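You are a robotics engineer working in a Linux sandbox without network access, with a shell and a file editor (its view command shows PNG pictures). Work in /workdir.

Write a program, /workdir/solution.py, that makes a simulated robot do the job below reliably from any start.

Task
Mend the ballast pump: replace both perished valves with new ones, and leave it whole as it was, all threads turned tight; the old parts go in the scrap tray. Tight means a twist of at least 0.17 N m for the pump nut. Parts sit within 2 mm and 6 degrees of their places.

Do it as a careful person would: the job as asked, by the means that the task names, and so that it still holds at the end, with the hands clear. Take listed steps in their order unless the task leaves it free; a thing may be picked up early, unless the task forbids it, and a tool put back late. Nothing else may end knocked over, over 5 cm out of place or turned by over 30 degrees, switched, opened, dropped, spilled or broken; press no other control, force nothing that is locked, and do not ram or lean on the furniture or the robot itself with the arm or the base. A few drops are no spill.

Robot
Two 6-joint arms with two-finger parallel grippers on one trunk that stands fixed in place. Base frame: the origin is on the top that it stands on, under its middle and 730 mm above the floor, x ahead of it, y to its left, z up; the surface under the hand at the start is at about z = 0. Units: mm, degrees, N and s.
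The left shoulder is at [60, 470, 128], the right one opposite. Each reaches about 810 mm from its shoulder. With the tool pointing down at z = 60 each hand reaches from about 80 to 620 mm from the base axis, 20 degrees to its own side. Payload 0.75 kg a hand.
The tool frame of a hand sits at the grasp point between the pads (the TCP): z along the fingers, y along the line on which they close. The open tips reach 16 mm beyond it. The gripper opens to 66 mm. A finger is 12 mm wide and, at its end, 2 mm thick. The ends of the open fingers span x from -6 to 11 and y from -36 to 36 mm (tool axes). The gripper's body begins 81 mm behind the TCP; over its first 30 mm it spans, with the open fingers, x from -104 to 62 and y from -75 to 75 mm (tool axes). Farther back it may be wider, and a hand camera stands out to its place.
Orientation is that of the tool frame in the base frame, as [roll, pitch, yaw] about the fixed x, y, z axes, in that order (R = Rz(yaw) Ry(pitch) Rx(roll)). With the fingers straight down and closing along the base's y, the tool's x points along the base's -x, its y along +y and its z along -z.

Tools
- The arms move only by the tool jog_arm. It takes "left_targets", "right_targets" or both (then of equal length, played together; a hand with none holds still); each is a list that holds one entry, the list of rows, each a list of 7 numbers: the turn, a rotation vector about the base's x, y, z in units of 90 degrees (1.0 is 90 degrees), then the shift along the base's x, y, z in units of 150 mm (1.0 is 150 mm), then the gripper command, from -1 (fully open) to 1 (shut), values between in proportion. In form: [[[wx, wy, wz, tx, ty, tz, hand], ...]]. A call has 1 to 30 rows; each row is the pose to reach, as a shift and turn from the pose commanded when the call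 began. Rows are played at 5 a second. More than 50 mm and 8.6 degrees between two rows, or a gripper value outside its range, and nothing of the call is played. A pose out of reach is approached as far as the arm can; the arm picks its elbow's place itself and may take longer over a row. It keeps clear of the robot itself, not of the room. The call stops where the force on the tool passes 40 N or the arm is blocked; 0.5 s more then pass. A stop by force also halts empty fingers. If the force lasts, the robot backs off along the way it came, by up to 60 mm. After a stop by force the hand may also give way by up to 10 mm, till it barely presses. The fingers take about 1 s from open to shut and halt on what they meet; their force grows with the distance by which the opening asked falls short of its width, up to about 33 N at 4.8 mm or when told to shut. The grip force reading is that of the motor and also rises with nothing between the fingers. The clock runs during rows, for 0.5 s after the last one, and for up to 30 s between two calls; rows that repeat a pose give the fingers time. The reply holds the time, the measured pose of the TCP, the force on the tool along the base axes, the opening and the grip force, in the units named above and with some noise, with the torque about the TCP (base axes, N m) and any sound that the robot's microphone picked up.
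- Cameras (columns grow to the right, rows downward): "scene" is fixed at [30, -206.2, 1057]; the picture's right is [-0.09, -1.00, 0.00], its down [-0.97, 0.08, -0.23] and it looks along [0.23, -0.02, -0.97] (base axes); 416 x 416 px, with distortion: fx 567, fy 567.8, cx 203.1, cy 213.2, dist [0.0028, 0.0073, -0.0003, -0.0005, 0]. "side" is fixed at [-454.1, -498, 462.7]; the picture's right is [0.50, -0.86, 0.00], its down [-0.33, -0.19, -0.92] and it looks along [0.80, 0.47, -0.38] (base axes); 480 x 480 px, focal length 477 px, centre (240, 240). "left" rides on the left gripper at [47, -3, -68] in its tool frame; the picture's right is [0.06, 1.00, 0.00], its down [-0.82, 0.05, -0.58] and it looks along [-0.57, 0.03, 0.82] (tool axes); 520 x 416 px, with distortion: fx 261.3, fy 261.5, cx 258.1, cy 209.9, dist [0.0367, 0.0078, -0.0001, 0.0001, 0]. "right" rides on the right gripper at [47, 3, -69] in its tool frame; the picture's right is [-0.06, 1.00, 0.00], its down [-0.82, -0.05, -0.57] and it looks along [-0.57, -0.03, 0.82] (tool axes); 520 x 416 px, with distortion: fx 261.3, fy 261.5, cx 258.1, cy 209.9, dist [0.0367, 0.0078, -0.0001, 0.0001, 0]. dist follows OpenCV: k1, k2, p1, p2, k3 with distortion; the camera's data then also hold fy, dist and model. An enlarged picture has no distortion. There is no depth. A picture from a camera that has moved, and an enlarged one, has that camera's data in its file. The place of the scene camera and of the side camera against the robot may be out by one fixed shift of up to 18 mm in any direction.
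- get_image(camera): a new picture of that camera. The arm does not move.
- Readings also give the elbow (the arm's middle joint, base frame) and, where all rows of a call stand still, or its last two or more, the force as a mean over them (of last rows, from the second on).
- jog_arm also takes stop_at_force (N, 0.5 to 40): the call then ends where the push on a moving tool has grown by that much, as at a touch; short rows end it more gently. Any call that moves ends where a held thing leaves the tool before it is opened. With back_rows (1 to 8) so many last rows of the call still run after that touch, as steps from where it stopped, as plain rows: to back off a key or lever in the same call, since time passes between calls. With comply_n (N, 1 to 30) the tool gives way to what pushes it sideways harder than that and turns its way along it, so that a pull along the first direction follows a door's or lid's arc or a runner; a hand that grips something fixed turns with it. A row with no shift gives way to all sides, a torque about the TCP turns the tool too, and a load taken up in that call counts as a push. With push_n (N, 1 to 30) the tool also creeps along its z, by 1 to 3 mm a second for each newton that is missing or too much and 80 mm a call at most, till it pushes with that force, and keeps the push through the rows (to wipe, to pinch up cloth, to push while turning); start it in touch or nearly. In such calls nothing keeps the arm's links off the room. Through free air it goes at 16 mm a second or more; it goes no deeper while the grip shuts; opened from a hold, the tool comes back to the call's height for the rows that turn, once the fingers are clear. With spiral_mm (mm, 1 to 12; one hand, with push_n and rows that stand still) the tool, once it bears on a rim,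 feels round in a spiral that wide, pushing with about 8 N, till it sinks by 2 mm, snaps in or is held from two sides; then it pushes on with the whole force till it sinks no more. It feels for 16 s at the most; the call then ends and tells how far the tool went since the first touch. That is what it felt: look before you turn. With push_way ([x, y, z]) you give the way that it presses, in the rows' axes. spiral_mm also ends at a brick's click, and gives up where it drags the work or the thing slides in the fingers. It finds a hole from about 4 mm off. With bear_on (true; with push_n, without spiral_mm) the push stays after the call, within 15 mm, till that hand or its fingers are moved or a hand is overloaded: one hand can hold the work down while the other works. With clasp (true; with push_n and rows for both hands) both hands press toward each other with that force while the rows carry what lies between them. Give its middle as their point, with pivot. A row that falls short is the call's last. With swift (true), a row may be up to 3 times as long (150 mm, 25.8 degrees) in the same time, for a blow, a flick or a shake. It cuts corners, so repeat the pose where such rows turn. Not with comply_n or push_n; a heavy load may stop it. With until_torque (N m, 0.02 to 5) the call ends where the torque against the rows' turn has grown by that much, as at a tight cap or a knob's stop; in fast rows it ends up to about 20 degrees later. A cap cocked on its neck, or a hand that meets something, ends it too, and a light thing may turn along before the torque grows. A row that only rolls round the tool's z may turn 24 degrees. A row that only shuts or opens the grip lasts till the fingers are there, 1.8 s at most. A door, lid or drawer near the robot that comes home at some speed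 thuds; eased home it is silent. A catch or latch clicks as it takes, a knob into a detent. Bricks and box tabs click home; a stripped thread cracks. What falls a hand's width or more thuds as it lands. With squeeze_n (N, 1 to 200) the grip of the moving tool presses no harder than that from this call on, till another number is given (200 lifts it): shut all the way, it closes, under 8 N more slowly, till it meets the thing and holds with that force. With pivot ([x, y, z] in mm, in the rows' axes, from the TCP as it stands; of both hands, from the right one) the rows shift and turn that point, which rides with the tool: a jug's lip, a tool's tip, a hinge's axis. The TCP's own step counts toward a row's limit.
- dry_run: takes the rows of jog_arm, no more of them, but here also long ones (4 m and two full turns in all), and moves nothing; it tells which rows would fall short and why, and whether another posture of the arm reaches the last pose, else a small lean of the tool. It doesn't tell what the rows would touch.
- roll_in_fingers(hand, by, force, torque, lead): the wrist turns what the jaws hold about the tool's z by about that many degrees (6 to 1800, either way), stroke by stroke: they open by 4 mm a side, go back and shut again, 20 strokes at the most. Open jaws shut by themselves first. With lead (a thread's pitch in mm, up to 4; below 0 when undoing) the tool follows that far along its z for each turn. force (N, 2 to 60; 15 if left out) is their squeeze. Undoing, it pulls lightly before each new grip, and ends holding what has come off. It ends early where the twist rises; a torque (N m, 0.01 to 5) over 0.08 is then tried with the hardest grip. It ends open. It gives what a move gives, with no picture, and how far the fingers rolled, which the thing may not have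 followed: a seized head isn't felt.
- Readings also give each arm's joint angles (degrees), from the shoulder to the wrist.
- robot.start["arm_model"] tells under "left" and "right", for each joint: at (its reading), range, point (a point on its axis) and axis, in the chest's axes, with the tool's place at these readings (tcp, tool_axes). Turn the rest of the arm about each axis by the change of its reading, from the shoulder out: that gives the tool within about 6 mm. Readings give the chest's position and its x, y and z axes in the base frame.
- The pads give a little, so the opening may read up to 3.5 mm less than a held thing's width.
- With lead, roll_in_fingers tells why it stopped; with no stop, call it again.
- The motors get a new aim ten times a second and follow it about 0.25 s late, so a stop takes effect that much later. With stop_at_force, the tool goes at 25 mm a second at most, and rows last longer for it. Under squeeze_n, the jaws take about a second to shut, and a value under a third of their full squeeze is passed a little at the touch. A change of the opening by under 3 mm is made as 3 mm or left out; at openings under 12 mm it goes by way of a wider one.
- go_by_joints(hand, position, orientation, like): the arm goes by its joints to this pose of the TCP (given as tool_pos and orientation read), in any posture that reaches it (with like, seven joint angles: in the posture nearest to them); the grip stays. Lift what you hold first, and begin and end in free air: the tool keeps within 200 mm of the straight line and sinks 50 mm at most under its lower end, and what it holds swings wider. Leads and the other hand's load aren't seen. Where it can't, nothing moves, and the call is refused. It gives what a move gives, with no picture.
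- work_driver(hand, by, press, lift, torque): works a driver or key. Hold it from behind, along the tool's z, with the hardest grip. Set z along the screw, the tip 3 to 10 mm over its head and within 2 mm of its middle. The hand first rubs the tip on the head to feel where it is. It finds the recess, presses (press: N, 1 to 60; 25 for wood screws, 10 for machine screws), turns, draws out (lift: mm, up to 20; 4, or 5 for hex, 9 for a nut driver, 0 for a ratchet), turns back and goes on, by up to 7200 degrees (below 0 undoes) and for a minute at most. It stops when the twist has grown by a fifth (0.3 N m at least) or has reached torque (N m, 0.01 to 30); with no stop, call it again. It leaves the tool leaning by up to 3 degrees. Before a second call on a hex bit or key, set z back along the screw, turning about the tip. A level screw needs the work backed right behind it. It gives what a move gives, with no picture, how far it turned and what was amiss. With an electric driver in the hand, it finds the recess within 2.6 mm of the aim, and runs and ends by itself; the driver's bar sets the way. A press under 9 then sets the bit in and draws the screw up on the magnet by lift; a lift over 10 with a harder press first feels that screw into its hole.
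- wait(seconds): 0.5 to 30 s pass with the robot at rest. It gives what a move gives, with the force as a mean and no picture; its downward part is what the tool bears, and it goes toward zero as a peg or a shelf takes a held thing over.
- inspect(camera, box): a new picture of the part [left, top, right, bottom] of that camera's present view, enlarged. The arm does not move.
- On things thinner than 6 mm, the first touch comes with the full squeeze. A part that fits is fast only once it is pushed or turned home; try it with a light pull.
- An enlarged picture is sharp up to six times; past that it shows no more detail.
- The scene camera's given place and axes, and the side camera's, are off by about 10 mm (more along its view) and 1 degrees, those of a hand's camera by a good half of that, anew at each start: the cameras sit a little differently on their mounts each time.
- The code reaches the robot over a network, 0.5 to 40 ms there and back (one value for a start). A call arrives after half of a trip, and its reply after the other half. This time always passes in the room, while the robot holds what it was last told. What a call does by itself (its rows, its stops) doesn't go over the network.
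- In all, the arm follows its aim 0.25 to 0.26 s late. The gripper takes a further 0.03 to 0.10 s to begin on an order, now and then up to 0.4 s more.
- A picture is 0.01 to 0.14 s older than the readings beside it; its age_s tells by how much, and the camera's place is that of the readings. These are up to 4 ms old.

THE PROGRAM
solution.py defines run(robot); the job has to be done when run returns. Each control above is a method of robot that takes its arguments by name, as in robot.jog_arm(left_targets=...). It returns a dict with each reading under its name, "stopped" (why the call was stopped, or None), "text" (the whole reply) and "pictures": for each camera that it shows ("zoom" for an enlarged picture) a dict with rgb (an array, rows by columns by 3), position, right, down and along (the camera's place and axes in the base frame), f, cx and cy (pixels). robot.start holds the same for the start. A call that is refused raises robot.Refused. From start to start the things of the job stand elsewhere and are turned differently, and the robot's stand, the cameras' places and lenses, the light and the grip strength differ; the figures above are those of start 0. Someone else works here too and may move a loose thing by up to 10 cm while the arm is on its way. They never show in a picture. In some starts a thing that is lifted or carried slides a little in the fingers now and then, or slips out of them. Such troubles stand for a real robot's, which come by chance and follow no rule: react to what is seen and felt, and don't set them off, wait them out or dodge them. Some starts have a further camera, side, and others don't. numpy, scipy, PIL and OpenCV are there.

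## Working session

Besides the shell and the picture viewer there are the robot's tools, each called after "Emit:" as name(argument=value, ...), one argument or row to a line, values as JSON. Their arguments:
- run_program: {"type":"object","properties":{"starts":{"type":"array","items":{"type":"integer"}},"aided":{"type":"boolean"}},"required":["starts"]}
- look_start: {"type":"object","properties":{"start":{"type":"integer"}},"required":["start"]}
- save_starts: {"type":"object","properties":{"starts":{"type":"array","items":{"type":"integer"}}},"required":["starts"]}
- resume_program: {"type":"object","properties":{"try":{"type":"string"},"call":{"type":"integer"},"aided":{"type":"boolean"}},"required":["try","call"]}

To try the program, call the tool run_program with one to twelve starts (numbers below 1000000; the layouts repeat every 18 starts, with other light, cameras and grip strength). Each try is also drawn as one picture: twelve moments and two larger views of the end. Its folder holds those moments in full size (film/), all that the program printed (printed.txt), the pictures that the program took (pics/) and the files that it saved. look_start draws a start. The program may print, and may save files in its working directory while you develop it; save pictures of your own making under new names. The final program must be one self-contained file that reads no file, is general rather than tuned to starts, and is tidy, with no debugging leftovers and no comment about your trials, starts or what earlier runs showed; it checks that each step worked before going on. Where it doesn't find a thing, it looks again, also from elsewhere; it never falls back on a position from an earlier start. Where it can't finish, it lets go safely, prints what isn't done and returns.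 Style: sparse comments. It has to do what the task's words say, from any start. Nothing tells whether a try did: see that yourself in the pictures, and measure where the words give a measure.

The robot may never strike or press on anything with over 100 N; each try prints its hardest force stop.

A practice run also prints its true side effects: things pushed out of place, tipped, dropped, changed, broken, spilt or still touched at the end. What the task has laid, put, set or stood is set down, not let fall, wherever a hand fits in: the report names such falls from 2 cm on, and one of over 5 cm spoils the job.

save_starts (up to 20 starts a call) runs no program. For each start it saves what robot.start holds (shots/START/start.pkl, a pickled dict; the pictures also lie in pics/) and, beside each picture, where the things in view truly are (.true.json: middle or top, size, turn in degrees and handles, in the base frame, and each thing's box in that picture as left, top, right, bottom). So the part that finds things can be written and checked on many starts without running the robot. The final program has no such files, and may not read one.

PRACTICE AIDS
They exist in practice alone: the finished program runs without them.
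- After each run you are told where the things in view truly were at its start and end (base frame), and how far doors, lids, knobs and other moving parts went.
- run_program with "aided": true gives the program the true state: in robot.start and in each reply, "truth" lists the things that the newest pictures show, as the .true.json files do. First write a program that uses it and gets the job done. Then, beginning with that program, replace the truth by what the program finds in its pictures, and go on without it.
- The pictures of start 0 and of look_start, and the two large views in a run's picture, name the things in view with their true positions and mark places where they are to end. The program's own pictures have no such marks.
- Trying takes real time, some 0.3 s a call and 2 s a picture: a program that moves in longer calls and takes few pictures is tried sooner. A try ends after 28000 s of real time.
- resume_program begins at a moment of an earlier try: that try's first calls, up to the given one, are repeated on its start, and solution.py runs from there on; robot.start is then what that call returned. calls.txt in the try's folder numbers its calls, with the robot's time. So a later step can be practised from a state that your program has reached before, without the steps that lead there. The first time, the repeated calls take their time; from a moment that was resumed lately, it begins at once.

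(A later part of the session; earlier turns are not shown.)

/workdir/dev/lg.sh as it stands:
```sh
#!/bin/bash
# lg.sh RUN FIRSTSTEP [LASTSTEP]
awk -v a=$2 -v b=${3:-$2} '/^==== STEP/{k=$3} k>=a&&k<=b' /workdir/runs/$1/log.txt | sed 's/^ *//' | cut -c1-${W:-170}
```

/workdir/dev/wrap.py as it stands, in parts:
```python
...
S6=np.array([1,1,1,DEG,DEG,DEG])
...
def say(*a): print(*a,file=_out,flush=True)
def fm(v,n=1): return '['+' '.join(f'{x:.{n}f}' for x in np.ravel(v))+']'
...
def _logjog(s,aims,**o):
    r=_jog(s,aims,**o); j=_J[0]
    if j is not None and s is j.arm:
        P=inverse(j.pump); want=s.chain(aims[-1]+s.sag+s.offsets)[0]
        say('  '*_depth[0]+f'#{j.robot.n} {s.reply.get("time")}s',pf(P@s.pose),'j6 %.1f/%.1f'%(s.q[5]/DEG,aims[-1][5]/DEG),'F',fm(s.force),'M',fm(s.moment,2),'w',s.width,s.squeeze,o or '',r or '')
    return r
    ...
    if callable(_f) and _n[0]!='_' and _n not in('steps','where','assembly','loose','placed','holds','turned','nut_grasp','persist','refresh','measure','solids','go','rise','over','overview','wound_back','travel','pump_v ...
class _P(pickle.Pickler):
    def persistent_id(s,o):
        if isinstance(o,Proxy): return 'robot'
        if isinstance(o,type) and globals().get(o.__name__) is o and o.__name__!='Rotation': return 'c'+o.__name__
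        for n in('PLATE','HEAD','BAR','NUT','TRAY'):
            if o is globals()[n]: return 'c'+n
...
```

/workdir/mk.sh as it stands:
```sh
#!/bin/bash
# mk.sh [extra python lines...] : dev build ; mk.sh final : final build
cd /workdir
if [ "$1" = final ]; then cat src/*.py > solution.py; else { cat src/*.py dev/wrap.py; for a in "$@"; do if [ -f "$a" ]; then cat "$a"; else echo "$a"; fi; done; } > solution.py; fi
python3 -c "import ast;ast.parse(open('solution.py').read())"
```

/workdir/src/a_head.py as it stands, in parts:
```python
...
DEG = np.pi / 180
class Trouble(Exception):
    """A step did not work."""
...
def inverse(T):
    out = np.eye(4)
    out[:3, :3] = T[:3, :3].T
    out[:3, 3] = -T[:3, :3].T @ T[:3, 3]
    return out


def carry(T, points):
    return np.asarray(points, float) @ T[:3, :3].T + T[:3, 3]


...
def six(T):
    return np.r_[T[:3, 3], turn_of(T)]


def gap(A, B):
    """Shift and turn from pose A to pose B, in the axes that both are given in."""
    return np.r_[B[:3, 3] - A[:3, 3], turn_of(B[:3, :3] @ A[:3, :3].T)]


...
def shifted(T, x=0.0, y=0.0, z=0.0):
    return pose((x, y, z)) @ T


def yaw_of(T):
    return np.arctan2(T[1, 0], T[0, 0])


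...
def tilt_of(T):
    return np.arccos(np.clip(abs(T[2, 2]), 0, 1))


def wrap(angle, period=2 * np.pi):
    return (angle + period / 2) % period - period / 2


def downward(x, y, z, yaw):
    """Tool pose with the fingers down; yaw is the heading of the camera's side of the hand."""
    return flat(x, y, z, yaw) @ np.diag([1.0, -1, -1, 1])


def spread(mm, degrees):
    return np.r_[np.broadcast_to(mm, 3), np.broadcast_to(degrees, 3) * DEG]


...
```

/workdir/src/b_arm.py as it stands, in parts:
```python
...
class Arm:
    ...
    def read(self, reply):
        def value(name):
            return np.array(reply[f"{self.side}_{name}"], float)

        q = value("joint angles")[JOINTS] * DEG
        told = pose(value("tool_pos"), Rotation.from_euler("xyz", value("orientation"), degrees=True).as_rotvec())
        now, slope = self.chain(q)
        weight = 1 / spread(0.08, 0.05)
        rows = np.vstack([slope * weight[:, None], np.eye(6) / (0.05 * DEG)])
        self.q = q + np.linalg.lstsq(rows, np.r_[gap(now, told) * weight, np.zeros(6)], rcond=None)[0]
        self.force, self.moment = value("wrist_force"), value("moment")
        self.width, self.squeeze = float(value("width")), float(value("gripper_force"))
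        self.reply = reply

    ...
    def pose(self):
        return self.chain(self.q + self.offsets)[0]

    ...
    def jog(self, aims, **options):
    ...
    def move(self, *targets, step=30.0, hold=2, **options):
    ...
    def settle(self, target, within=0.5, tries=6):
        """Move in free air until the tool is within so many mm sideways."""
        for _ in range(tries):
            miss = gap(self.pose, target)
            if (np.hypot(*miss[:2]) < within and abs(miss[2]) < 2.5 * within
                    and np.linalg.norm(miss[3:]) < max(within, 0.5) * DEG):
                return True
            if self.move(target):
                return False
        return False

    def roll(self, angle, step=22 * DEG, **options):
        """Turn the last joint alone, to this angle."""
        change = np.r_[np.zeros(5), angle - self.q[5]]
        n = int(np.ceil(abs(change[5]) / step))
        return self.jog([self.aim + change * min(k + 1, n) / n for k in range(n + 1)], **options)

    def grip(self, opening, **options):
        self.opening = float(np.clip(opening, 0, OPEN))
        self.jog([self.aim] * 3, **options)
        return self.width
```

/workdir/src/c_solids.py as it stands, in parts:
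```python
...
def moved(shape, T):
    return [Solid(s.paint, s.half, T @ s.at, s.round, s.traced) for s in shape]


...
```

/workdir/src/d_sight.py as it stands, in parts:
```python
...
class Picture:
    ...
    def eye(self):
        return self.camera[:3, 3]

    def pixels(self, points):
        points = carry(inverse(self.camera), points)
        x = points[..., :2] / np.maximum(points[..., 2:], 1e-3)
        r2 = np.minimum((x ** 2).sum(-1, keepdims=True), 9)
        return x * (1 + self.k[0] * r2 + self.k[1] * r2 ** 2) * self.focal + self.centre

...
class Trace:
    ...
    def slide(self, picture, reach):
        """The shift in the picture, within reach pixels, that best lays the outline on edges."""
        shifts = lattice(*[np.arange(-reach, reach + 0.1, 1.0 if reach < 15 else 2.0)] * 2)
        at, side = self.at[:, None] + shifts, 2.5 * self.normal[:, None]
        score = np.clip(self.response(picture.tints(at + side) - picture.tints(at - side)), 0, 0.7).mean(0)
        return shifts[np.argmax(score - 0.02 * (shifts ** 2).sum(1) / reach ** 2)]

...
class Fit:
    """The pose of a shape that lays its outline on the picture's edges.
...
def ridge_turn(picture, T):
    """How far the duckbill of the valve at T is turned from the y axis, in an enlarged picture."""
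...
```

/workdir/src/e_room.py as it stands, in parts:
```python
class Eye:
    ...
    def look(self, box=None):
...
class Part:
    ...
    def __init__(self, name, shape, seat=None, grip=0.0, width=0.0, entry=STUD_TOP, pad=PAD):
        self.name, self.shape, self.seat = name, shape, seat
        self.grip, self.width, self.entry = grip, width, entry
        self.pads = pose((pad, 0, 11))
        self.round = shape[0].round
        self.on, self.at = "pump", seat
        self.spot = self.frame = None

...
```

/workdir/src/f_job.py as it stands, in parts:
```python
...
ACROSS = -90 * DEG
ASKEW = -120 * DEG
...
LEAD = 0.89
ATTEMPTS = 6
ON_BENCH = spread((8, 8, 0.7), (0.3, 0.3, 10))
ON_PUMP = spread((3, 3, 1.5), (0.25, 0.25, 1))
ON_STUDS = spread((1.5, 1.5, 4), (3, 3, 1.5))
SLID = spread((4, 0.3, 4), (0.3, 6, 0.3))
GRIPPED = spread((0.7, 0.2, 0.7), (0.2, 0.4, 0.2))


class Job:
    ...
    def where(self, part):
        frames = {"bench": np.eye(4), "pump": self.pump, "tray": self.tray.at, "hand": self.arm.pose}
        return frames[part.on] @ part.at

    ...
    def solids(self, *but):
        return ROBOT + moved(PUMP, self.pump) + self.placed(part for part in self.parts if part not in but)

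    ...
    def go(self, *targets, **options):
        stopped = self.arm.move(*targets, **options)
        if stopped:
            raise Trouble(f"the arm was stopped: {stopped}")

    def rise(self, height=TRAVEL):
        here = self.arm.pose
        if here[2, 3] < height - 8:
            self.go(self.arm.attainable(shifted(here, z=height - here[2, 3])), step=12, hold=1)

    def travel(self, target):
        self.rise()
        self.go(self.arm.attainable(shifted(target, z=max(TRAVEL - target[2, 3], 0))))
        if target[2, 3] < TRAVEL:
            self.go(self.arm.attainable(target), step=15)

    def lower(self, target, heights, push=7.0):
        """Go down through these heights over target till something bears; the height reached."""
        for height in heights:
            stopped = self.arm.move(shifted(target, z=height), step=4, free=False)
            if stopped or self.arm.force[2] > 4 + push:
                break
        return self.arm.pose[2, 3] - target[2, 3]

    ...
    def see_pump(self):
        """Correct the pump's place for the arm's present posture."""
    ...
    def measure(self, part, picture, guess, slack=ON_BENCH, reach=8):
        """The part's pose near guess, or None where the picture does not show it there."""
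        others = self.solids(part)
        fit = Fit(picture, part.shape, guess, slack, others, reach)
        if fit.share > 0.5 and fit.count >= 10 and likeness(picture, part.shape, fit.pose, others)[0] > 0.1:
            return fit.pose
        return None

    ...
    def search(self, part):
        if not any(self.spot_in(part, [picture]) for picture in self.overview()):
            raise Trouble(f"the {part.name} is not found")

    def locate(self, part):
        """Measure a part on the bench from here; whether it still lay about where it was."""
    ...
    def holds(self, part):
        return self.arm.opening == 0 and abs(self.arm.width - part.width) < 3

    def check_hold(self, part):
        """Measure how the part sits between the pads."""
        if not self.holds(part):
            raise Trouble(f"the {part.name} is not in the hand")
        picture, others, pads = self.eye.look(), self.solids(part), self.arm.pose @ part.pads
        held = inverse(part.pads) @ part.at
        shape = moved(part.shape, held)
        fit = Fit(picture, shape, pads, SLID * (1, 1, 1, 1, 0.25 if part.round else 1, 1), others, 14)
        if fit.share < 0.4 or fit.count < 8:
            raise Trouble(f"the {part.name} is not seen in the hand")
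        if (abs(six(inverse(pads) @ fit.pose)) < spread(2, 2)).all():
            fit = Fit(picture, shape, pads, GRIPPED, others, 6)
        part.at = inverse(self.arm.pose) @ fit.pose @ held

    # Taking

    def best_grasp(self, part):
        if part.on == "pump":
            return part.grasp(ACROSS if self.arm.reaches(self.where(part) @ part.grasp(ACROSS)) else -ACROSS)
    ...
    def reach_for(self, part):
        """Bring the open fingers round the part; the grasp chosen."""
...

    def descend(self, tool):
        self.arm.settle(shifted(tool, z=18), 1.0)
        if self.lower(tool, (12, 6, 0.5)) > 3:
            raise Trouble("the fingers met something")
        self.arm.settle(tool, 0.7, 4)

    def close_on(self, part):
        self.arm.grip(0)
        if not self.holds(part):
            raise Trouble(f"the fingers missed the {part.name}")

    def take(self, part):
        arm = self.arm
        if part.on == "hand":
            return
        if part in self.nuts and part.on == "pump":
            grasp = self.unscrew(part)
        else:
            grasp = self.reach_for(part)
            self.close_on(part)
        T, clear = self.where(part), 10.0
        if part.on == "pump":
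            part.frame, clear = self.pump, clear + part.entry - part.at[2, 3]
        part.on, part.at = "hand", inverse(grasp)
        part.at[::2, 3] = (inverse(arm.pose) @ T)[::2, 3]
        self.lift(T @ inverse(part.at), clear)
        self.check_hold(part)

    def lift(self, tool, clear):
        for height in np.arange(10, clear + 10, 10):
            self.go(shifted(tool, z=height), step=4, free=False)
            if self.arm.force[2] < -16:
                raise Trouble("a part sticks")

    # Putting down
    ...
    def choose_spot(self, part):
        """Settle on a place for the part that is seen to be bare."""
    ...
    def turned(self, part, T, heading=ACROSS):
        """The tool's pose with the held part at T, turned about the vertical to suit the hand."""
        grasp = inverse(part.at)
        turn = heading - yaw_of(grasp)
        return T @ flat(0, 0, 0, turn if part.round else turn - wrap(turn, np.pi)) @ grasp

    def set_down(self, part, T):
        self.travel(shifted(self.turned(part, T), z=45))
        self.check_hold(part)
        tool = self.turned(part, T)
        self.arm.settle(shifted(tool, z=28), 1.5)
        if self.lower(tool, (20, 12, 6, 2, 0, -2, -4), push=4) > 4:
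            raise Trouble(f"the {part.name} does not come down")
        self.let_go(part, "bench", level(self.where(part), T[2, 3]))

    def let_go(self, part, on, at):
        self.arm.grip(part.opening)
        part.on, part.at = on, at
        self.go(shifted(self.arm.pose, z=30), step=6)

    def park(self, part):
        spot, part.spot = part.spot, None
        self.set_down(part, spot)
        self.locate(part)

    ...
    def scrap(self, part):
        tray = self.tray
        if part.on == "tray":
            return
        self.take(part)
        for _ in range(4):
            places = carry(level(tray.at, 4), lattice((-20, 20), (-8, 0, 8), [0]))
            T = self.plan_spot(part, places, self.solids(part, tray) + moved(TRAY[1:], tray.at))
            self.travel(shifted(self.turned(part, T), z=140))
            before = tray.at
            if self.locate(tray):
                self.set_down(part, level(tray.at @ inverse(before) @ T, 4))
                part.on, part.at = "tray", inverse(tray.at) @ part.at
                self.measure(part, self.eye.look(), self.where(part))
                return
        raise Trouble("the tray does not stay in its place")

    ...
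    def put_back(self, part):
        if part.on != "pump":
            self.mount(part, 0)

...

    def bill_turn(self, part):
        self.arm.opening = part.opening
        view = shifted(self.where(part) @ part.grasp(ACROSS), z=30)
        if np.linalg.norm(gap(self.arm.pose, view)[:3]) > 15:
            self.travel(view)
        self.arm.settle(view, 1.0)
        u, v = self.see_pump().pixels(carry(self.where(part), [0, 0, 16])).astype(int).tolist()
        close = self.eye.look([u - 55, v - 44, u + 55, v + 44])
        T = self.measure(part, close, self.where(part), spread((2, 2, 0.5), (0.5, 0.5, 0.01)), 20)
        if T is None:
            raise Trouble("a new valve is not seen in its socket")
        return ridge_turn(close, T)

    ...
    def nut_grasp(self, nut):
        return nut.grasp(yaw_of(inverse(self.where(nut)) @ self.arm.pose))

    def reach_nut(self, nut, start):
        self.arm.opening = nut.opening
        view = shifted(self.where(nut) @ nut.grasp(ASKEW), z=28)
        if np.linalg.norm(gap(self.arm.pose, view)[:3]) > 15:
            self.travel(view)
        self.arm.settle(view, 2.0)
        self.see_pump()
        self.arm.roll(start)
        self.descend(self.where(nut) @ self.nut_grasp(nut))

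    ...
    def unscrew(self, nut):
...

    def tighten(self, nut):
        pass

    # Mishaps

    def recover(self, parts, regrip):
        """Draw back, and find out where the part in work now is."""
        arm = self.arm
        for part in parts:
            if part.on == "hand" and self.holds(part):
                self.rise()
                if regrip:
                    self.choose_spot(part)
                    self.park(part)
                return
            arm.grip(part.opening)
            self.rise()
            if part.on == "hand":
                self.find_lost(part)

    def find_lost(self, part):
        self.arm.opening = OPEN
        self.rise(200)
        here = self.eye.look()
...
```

View /tmp/m.png

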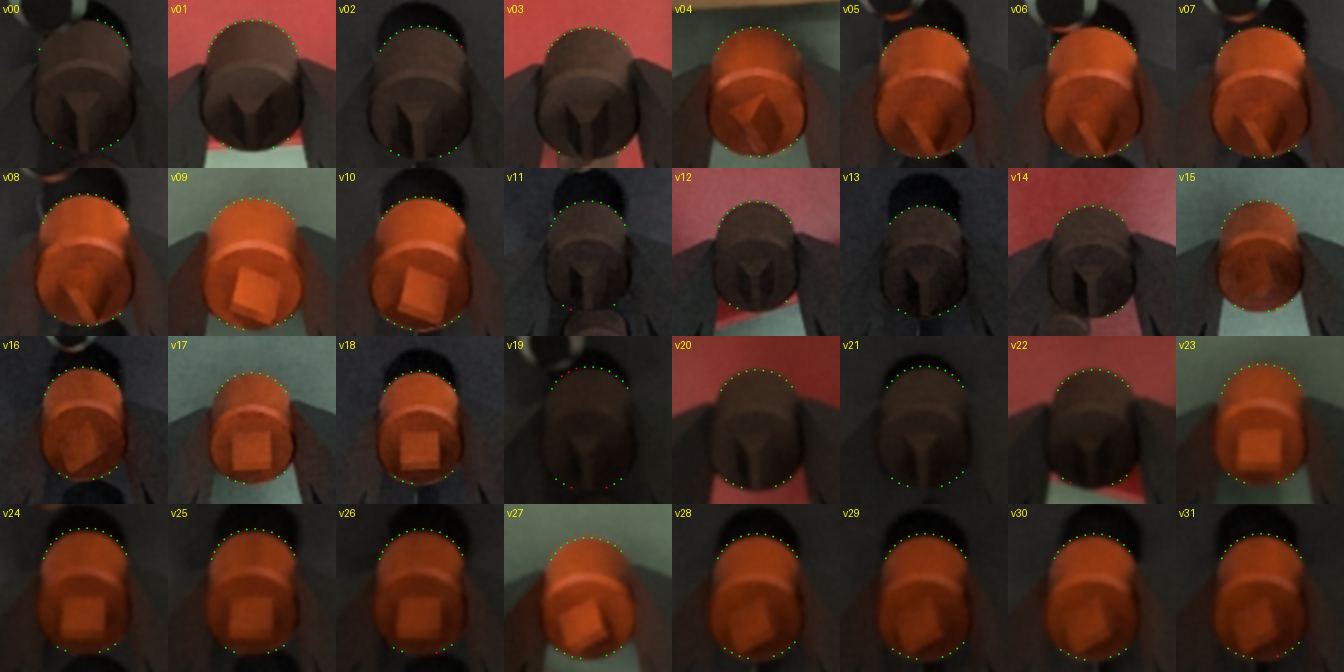

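```bash
cd /workdir && cat > dev/stats.py <<'EOF'
"""per-run summary: tries per mount, troubles, slides"""
import sys,re,glob
for run in sorted(sum([glob.glob(f'/workdir/runs/{a}*') for a in sys.argv[1:]],[])):
    L=open(run+'/log.txt').read().split('\n'); out=[]; step=None; inm=False; tries=0; last=None; ev=[]; bills=0; strokes=0; Fmax=0
    for l in L:
        s=l.strip()
        if s.startswith('==== STEP'): step=int(s.split()[2])
        if s.startswith('> mount'): inm=True; tries=0
        if inm and s.startswith('> lower'): tries+=1
        if inm and s.startswith('> take'): pass
        if s.startswith('= take'): tries=0
        if s.startswith('= mount') or s.startswith('TROUBLE in mount'): inm=False; out.append(f'{step}:{tries-1}')
        if s.startswith('TROUBLE'):
            m=s.split(' ',3)[3]
            if m!=last: ev.append(f'[{step}] {m}')
            last=m
        elif s.startswith('#'):
            last=None
            f=re.search(r'F \[(.*?)\]',s); Fmax=max(Fmax,abs(float(f.group(1).split()[2])))
            if 'stopped' in s and 'torque' not in s.split('stopped')[1]: ev.append(f'[{step}] '+s.split()[0]+' '+s.split('stopped')[1][-45:])
        if s.startswith('!!'): ev.append(f'[{step}] '+s[:90])
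        if s.startswith('= locate') and 'False' in s: ev.append(f'[{step}] moved {s[9:60]}')
        if s.startswith('= bill_turn'): bills+=1
        if s.startswith('SLID'): ev.append(f'[{step}] '+s)
        if s.startswith('TIGHT'): out.append(s[6:])
    print(run.split('/')[-1],L[-2][:80],'| tries',' '.join(out),'| bills',bills,'Fz',Fmax)
    for e in ev: print('     ',e)
EOF
python3 dev/stats.py 016; dev/lg.sh 016_start0 8 | grep -vE "^(>|=)" | sed -n '18,50p' | cut -c1-130
```

```text
016_start0 END ok | tries 8:4 9:1 10:1 11:2 12:1 13:2 14:0 14:0 14:1 | bills 5 Fz 17.2
      [5] the valve plate does not come down
      [14] the fingers met something
      [14] the fingers met something
      [16] the fingers met something
016_start14 END ok | tries 8:2 9:1 10:1 11:1 12:1 13:1 14:1 | bills 6 Fz 18.0
      [3] the fingers met something
      [6] the perished valve is not seen in the hand
016_start4 END ok | tries 8:1 9:1 10:1 11:1 12:1 13:1 14:1 | bills 7 Fz 17.5
016_start9 END ok | tries 8:3 9:6 10:1 11:1 12:1 13:1 14:1 | bills 10 Fz 18.2
      [8] moved new valve bench [138.8 66.3 0.0] t[0.0 0.0] y-10.0 
#384 597.5s [98.6 50.0 148.2] t[-0.9 -0.8] y179.7 j6 55.7/55.4 F [-4.7 -6.8 -3.3] M [0.17 -0.07 0.00] w 14.4 32.9  
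#385 601.3s [1.3 -13.5 158.1] t[0.2 0.2] y-90.1 j6 -28.8/-29.3 F [5.9 7.7 0.8] M [-0.17 0.06 -0.03] w 14.4 32.9  
#386 603.2s [-1.2 -15.8 96.6] t[0.0 0.1] y-89.9 j6 -29.0/-29.4 F [0.5 0.8 3.0] M [-0.11 0.08 -0.03] w 14.4 32.6  
#387 604.3s [-0.3 -14.3 82.7] t[-0.1 -0.1] y-89.9 j6 -29.0/-29.0 F [0.5 1.1 3.0] M [-0.15 0.06 0.00] w 14.4 33.2  
fit #388 orange share 1.00 n 18 d [0.7 0.1 -1.3 0.0 0.1 -0.0] at [273.2 -112.5 72.5] t[0.1 -0.3] y-89.1
fit #388 orange share 1.00 n 18 d [0.4 0.1 -0.7 -0.0 0.1 -0.0] at [273.3 -112.2 71.9] t[0.1 -0.3] y-89.1
#389 605.5s [-0.6 -14.4 71.6] t[-0.1 -0.2] y-89.9 j6 -29.0/-28.9 F [-0.1 -0.2 2.1] M [-0.08 0.10 0.00] w 14.4 33.3  
#390 606.6s [-0.0 -14.9 71.7] t[-0.1 -0.3] y-90.2 j6 -28.7/-28.8 F [0.6 0.1 -3.5] M [-0.06 0.09 -0.02] w 14.4 33.3  
#391 607.7s [0.6 -14.1 72.7] t[-0.1 0.0] y-90.1 j6 -29.0/-29.2 F [1.4 2.1 -2.4] M [-0.11 0.01 0.01] w 14.4 32.4  
#392 608.8s [0.8 -14.1 73.0] t[0.2 -0.2] y-90.1 j6 -28.6/-29.0 F [2.6 3.1 -2.4] M [0.15 -0.06 0.04] w 14.4 33.0  
#393 609.9s [-0.4 -13.7 73.3] t[-0.2 0.0] y-90.0 j6 -29.0/-29.4 F [4.1 6.6 -2.0] M [-0.08 0.00 0.01] w 14.4 32.7  
#394 611.0s [1.9 -14.2 74.2] t[0.2 0.3] y-89.9 j6 -29.2/-29.2 F [4.4 7.0 -1.3] M [-0.12 0.11 -0.02] w 14.4 32.8  
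#395 612.1s [0.9 -15.6 74.1] t[-0.1 -0.3] y-90.3 j6 -28.8/-28.9 F [-3.2 -6.9 -0.9] M [0.06 -0.10 0.01] w 14.4 33.2  
#396 613.2s [-0.4 -12.9 73.2] t[0.1 0.2] y-89.8 j6 -29.0/-29.2 F [0.5 -1.9 2.4] M [-0.03 -0.05 0.00] w 14.4 33.1  
#397 614.4s [0.9 -14.7 73.0] t[0.0 -0.1] y-90.2 j6 -28.8/-28.9 F [-2.5 -4.1 0.5] M [0.12 0.00 0.02] w 14.4 33.0  
#398 615.5s [0.2 -14.4 73.3] t[0.1 -0.2] y-90.1 j6 -28.7/-29.2 F [-2.8 -6.0 -0.8] M [0.16 -0.03 -0.04] w 14.4 33.1  
#399 616.6s [-0.1 -13.5 71.2] t[0.1 0.0] y-90.0 j6 -28.8/-29.4 F [0.9 0.7 3.0] M [-0.18 0.05 0.01] w 14.4 33.3  
#400 617.9s [0.5 -13.8 68.4] t[0.1 0.0] y-90.1 j6 -28.8/-29.4 F [1.0 0.2 4.4] M [-0.17 0.06 -0.02] w 14.4 32.9  
#401 619.2s [0.5 -14.2 67.9] t[0.1 0.0] y-90.1 j6 -28.8/-29.4 F [0.1 -1.5 7.7] M [-0.18 0.06 -0.03] w 14.4 32.8  
#402 620.3s [-0.1 -15.0 81.1] t[-0.2 -0.2] y-90.1 j6 -29.0/-29.4 F [0.1 0.9 -3.9] M [0.13 -0.13 0.04] w 14.4 33.3  
fit #403 orange share 1.00 n 15 d [0.3 -0.0 -0.4 -0.0 -0.1 0.0] at [273.5 -112.8 70.1] t[-0.1 -0.2] y-89.3
fit #403 orange share 1.00 n 15 d [0.2 -0.0 -0.3 0.0 0.1 0.0] at [273.5 -112.7 70.1] t[-0.0 -0.3] y-89.3
#404 621.5s [-0.0 -14.0 74.4] t[0.0 0.2] y-90.1 j6 -28.9/-29.2 F [-0.4 -3.3 0.5] M [0.14 -0.08 -0.02] w 14.4 33.1  
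#405 622.6s [-0.2 -14.3 73.3] t[-0.1 0.0] y-90.1 j6 -28.9/-29.2 F [-1.2 -2.2 1.5] M [0.00 -0.03 0.01] w 14.4 33.3  
#406 623.7s [0.4 -13.4 72.3] t[-0.1 0.0] y-89.9 j6 -29.1/-29.2 F [-4.0 -6.3 0.1] M [-0.08 0.03 0.03] w 14.4 32.8  
#407 624.8s [0.6 -13.1 72.2] t[0.0 0.1] y-89.9 j6 -29.1/-29.1 F [2.5 4.5 -3.3] M [0.19 -0.06 0.02] w 14.4 33.2  
#408 625.9s [0.4 -13.5 72.4] t[-0.0 0.0] y-89.9 j6 -29.1/-28.9 F [3.4 4.9 -2.8] M [0.11 -0.03 -0.01] w 14.4 33.3  
#409 627.0s [0.2 -13.7 72.6] t[-0.1 -0.0] y-90.3 j6 -28.6/-28.8 F [4.9 6.2 -1.8] M [0.13 -0.05 -0.01] w 14.4 33.1  
#410 628.2s [-0.3 -15.0 70.1] t[0.1 -0.1] y-89.9 j6 -28.9/-29.2 F [-0.7 -0.3 1.5] M [-0.03 0.08 -0.01] w 14.4 32.9  
#411 629.5s [0.7 -14.8 69.4] t[0.1 0.1] y-89.9 j6 -29.1/-29.2 F [-1.0 -0.5 1.0] M [-0.15 0.04 -0.03] w 14.4 33.3  
#412 630.8s [0.4 -14.1 68.3] t[0.1 0.2] y-90.0 j6 -29.0/-29.1 F [0.2 -0.7 7.4] M [-0.11 0.04 0.00] w 14.4 32.9  
#413 631.9s [0.6 -14.2 81.7] t[-0.0 0.1] y-89.8 j6 -29.2/-29.3 F [0.6 0.3 -4.3] M [0.17 -0.05 -0.02] w 14.4 32.7  
fit #414 orange share 1.00 n 18 d [0.0 0.1 -0.2 0.0 -0.0 -0.0] at [274.2 -111.7 70.4] t[0.2 0.1] y-89.0
```

```bash
cd /workdir && python3 - <<'EOF'
def sub(p,pairs):
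    s=open(p).read()
    for a,b in pairs:
        assert s.count(a)==1,(p,a,s.count(a)); s=s.replace(a,b)
    open(p,'w').write(s)
sub('src/b_arm.py',[
('''        self.force, self.moment = value("wrist_force"), value("moment")
''','''        self.force, self.twist = value("wrist_force"), -told[:3, 2] @ value("moment")
'''),
('''            if self.move(target):
                return False''','''            if self.move(target) or self.force[2] > 12:
                return False'''),
])
sub('src/e_room.py',[('self.spot = self.frame = None','self.spot = self.frame = self.gripped = None')])
s=open('src/f_job.py').read()
def fn(name,new):
    global s
    a=s.index(f'    def {name}('); import re
    m=re.search(r'\n\n(    def |    # |\ndef )',s[a:]); b=a+m.start()
    s=s[:a]+new.strip('\n')+s[b:] if new else s[:a]+s[b+2:]
fn('lower','''
    def lower(self, target, heights, push=11.0):
        """Go down through these heights over target; the height at which something bears, else 0."""
        for height in heights:
            stopped = self.arm.move(shifted(target, z=height), step=4, free=False)
            if stopped or self.arm.force[2] > push:
                return self.arm.pose[2, 3] - target[2, 3]
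        return 0.0
''')
fn('check_hold','''
    def check_hold(self, part):
        """Measure how the part sits between the pads; a small change is likelier than a slide."""
        if not self.holds(part):
            raise Trouble(f"the {part.name} is not in the hand")
        picture, others, pads = self.eye.look(), self.solids(part), self.arm.pose @ part.pads
        held = inverse(part.pads) @ part.gripped
        shape = moved(part.shape, held)
        fit = Fit(picture, shape, pads, SLID_ROUND if part.round else SLID, others, 14)
        if fit.share < 0.4 or fit.count < 6:
            raise Trouble(f"the {part.name} is not seen in the hand")
        slid = (abs(six(inverse(pads) @ fit.pose)) > spread(2.5, 2)).any()
        if not slid:
            fit = Fit(picture, shape, pads, GRIPPED, others, 8)
        part.at = inverse(self.arm.pose) @ fit.pose @ held
        if slid:
            part.gripped = part.at
''')
fn('descend','''
    def descend(self, tool):
        self.arm.settle(shifted(tool, z=18), 1.0)
        if self.lower(tool, (12, 6, 0.5)) < 3:
            self.arm.settle(tool, 0.7, 5)
        if self.arm.pose[2, 3] > tool[2, 3] + 3.5:
            raise Trouble("the fingers met something")
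''')
fn('take','''
    def take(self, part):
        arm = self.arm
        if part.on == "hand":
            return
        if part in self.nuts and part.on == "pump":
            grasp = self.unscrew(part)
        else:
            grasp = self.reach_for(part)
            self.close_on(part)
        T, clear = self.where(part), 10.0
        if part.on == "pump":
            part.frame, clear = self.pump, clear + part.entry - part.at[2, 3]
        part.on, part.at = "hand", inverse(grasp)
        part.at[::2, 3] = (inverse(arm.pose) @ T)[::2, 3]
        part.gripped = part.at
        for height in np.arange(10, clear + 10, 10):
            self.go(shifted(T @ inverse(part.at), z=height), step=4, free=False)
            if arm.force[2] < -16:
                arm.grip(part.opening)
            if not self.holds(part):
                raise Trouble(f"the {part.name} does not come along")
''')
fn('lift','')
s=s.replace('(20, 12, 6, 2, 0, -2, -4), push=4) > 4','(20, 12, 6, 2, 0, -2, -4, -6, -8), push=8) > 4')
s=s.replace('''                self.measure(part, self.eye.look(), self.where(part))
                return''','''                if self.measure(part, self.eye.look(), self.where(part)) is None:
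                    raise Trouble(f"the {part.name} is not seen in the tray")
                return''')
fn('mount','''
    def mount(self, part, home=0.0):
        """Thread the part over its studs or into its socket, down to home mm over its seat."""
        arm, depth = self.arm, part.depth
        self.take(part)
        if tilt_of(part.at) > 15 * DEG:
            self.choose_spot(part)
            self.park(part)
            self.take(part)
        self.pump = (self.old[self.new.index(part)] if part in self.new else part).frame

        def tool(x=0.0, y=0.0):
            seat = self.pump @ shifted(part.seat, x, y)
            if part.round:
                return self.turned(part, seat, ASKEW if part in self.nuts else ACROSS)
            return seat @ inverse(part.at)

        heights = [depth, *np.arange(depth - 3, home + 2, -5), *(home + np.array([1, -1, -3, -5]))]
        self.travel(shifted(tool(), z=depth + 25))
        for x, y in PECKS:
            arm.settle(shifted(tool(x, y), z=depth + 12), 1.5)
            self.check_hold(part)
            arm.settle(shifted(tool(x, y), z=depth + 4), 0.4, 10)
            if self.lower(tool(x, y), heights) < home + 2.5:
                break
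        else:
            raise Trouble(f"the {part.name} does not go on")
        self.let_go(part, "pump", shifted(part.seat, z=home))
        if not self.seated(part, self.see_pump()):
            raise Trouble(f"the {part.name} does not sit right")

    def seated(self, part, picture):
        T = self.measure(part, picture, self.where(part), ON_STUDS * (1, 1, 0.2 if part in self.new else 1, 1, 1, 1))
        return T is not None and (abs(gap(self.where(part), T)) < spread((2.5, 2.5, 3), 8 if part.round else 3)).all()
''')
s=s.replace('self.mount(part, 0)','self.mount(part)')
fn('bill_turn','''
    def bill_turn(self, part):
        self.arm.opening = part.opening
        self.hover(shifted(self.where(part) @ part.grasp(ACROSS), z=30))
        picture = self.see_pump()
        if not self.seated(part, picture):
            raise Trouble("a new valve is not seen in its socket")
        u, v = picture.pixels(carry(self.where(part), [0, 0, 16])).astype(int).tolist()
        close = self.eye.look([u - 55, v - 44, u + 55, v + 44])
        fit = Fit(close, part.shape, self.where(part), spread((2, 2, 0.5), (0.5, 0.5, 0.01)), self.solids(part), 20)
        return ridge_turn(close, fit.pose)
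''')
s=s.replace('''    def lower(self, target, heights''','''    def hover(self, target):
        if np.linalg.norm(gap(self.arm.pose, target)[:3]) > 15:
            self.travel(target)
        self.arm.settle(target, 1.5)

    def lower(self, target, heights''')
fn('reach_nut','''
    def reach_nut(self, nut, start):
        self.arm.opening = nut.opening
        self.hover(shifted(self.where(nut) @ nut.grasp(ASKEW), z=28))
        self.see_pump()
        self.arm.roll(start)
        self.descend(self.where(nut) @ self.nut_grasp(nut))
''')
fn('tighten','''
    def tighten(self, nut):
        """Turn on in small steps till the wrist reads a safe margin over the twist asked for."""
        arm, twists = self.arm, [0.0, 0.0]
        self.reach_nut(nut, -50 * DEG)
        self.close_on(nut)
        while len(twists) < 50 and np.mean(twists[-3:]) < TIGHT * 1.6 + WRIST_FRICTION:
            arm.jog([arm.aim + np.r_[np.zeros(5), 2 * DEG]] * 3)
            twists.append(arm.twist)
        self.let_go(nut, "pump", nut.seat)
        if np.convolve(twists, np.ones(3) / 3, "valid").max() < TIGHT * 1.25 + WRIST_FRICTION:
            raise Trouble("the nut is not tight")
        if not self.seated(nut, self.see_pump()):
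            raise Trouble("the nut is tight but not down")
''')
fn('recover','''
    def recover(self, parts, regrip):
        """Draw back, and find out where the part in work now is."""
        for part in parts:
            if part.on == "hand" and self.holds(part):
                self.rise()
                if regrip:
                    self.choose_spot(part)
                    self.park(part)
                return
            self.arm.grip(part.opening)
            self.rise()
            if part.on == "bench":
                self.travel(shifted(self.where(part) @ downward(0, 0, 200, np.pi - yaw_of(part.at))))
                self.locate(part)
            else:
                self.find_lost(part)
''')
s=s.replace('''SLID = spread((4, 0.3, 4), (0.3, 6, 0.3))
''','''SLID = spread((4, 0.3, 4), (0.3, 6, 0.3))
SLID_ROUND = spread((1, 0.3, 4), (0.3, 1.5, 0.3))
''').replace('''ATTEMPTS = 6
''','''TIGHT, WRIST_FRICTION = 0.17, 0.05
ATTEMPTS = 6
PECKS = [(0, 0), (0, 0), *[(r * np.sin(k * np.pi / 3), r * np.cos(k * np.pi / 3)) for r in (0.9, 1.8) for k in range(6)]]
''')
open('src/f_job.py','w').write(s)
sub('dev/wrap.py',[("'M',fm(s.moment,2)","'T %.2f'%s.twist"),
("class _P(","""_ch=Job.check_hold
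def _chk(s,part):
    g=part.gripped; _ch(s,part)
    if part.gripped is not g: say('SLID',part.name,'#%d'%s.robot.n,fm(six(part.gripped@inverse(g))/S6),fm(part.gripped[:3,3]-g[:3,3]))
Job.check_hold=_chk
_ti=Job.tighten
def _tig(s,nut):
    T=[]; j=s.arm.jog
    def jj(*a,**k): r=j(*a,**k); T.append(s.arm.twist*(s.arm.opening==0)); return r
    s.arm.jog=jj
    try: _ti(s,nut)
    finally: del s.arm.jog; say('TIGHT %.2f/%d'%(np.convolve(T,np.ones(3)/3).max(),np.count_nonzero(T)))
Job.tighten=_tig
class _P(""")])
EOF
cat > dev/edit.py <<'EOF'
import re
class Src:
    def __init__(s,p): s.p='/workdir/'+p; s.s=open(s.p).read()
    def sub(s,a,b): assert s.s.count(a)==1,(s.p,a,s.s.count(a)); s.s=s.s.replace(a,b); return s
    def fn(s,name,new):
        ind='    ' if f'\n    def {name}(' in s.s else ''
        a=s.s.index(f'\n{ind}def {name}(')+1
        m=re.search(r'\n\n(    def |    # |    @|\n\S)' if ind else r'\n\n\n',s.s[a:]); b=a+m.start() if m else len(s.s)-1
        s.s=s.s[:a]+new.strip('\n')+s.s[b:] if new else s.s[:a]+s.s[b+(2 if ind else 3):]; return s
    def save(s): open(s.p,'w').write(s.s)
EOF
sed -i 's/out.append(f.{step}:{tries-1}.)/out.append(f"{step}:{tries}")/' dev/stats.py
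./mk.sh && echo ok
```

```text
ok
```

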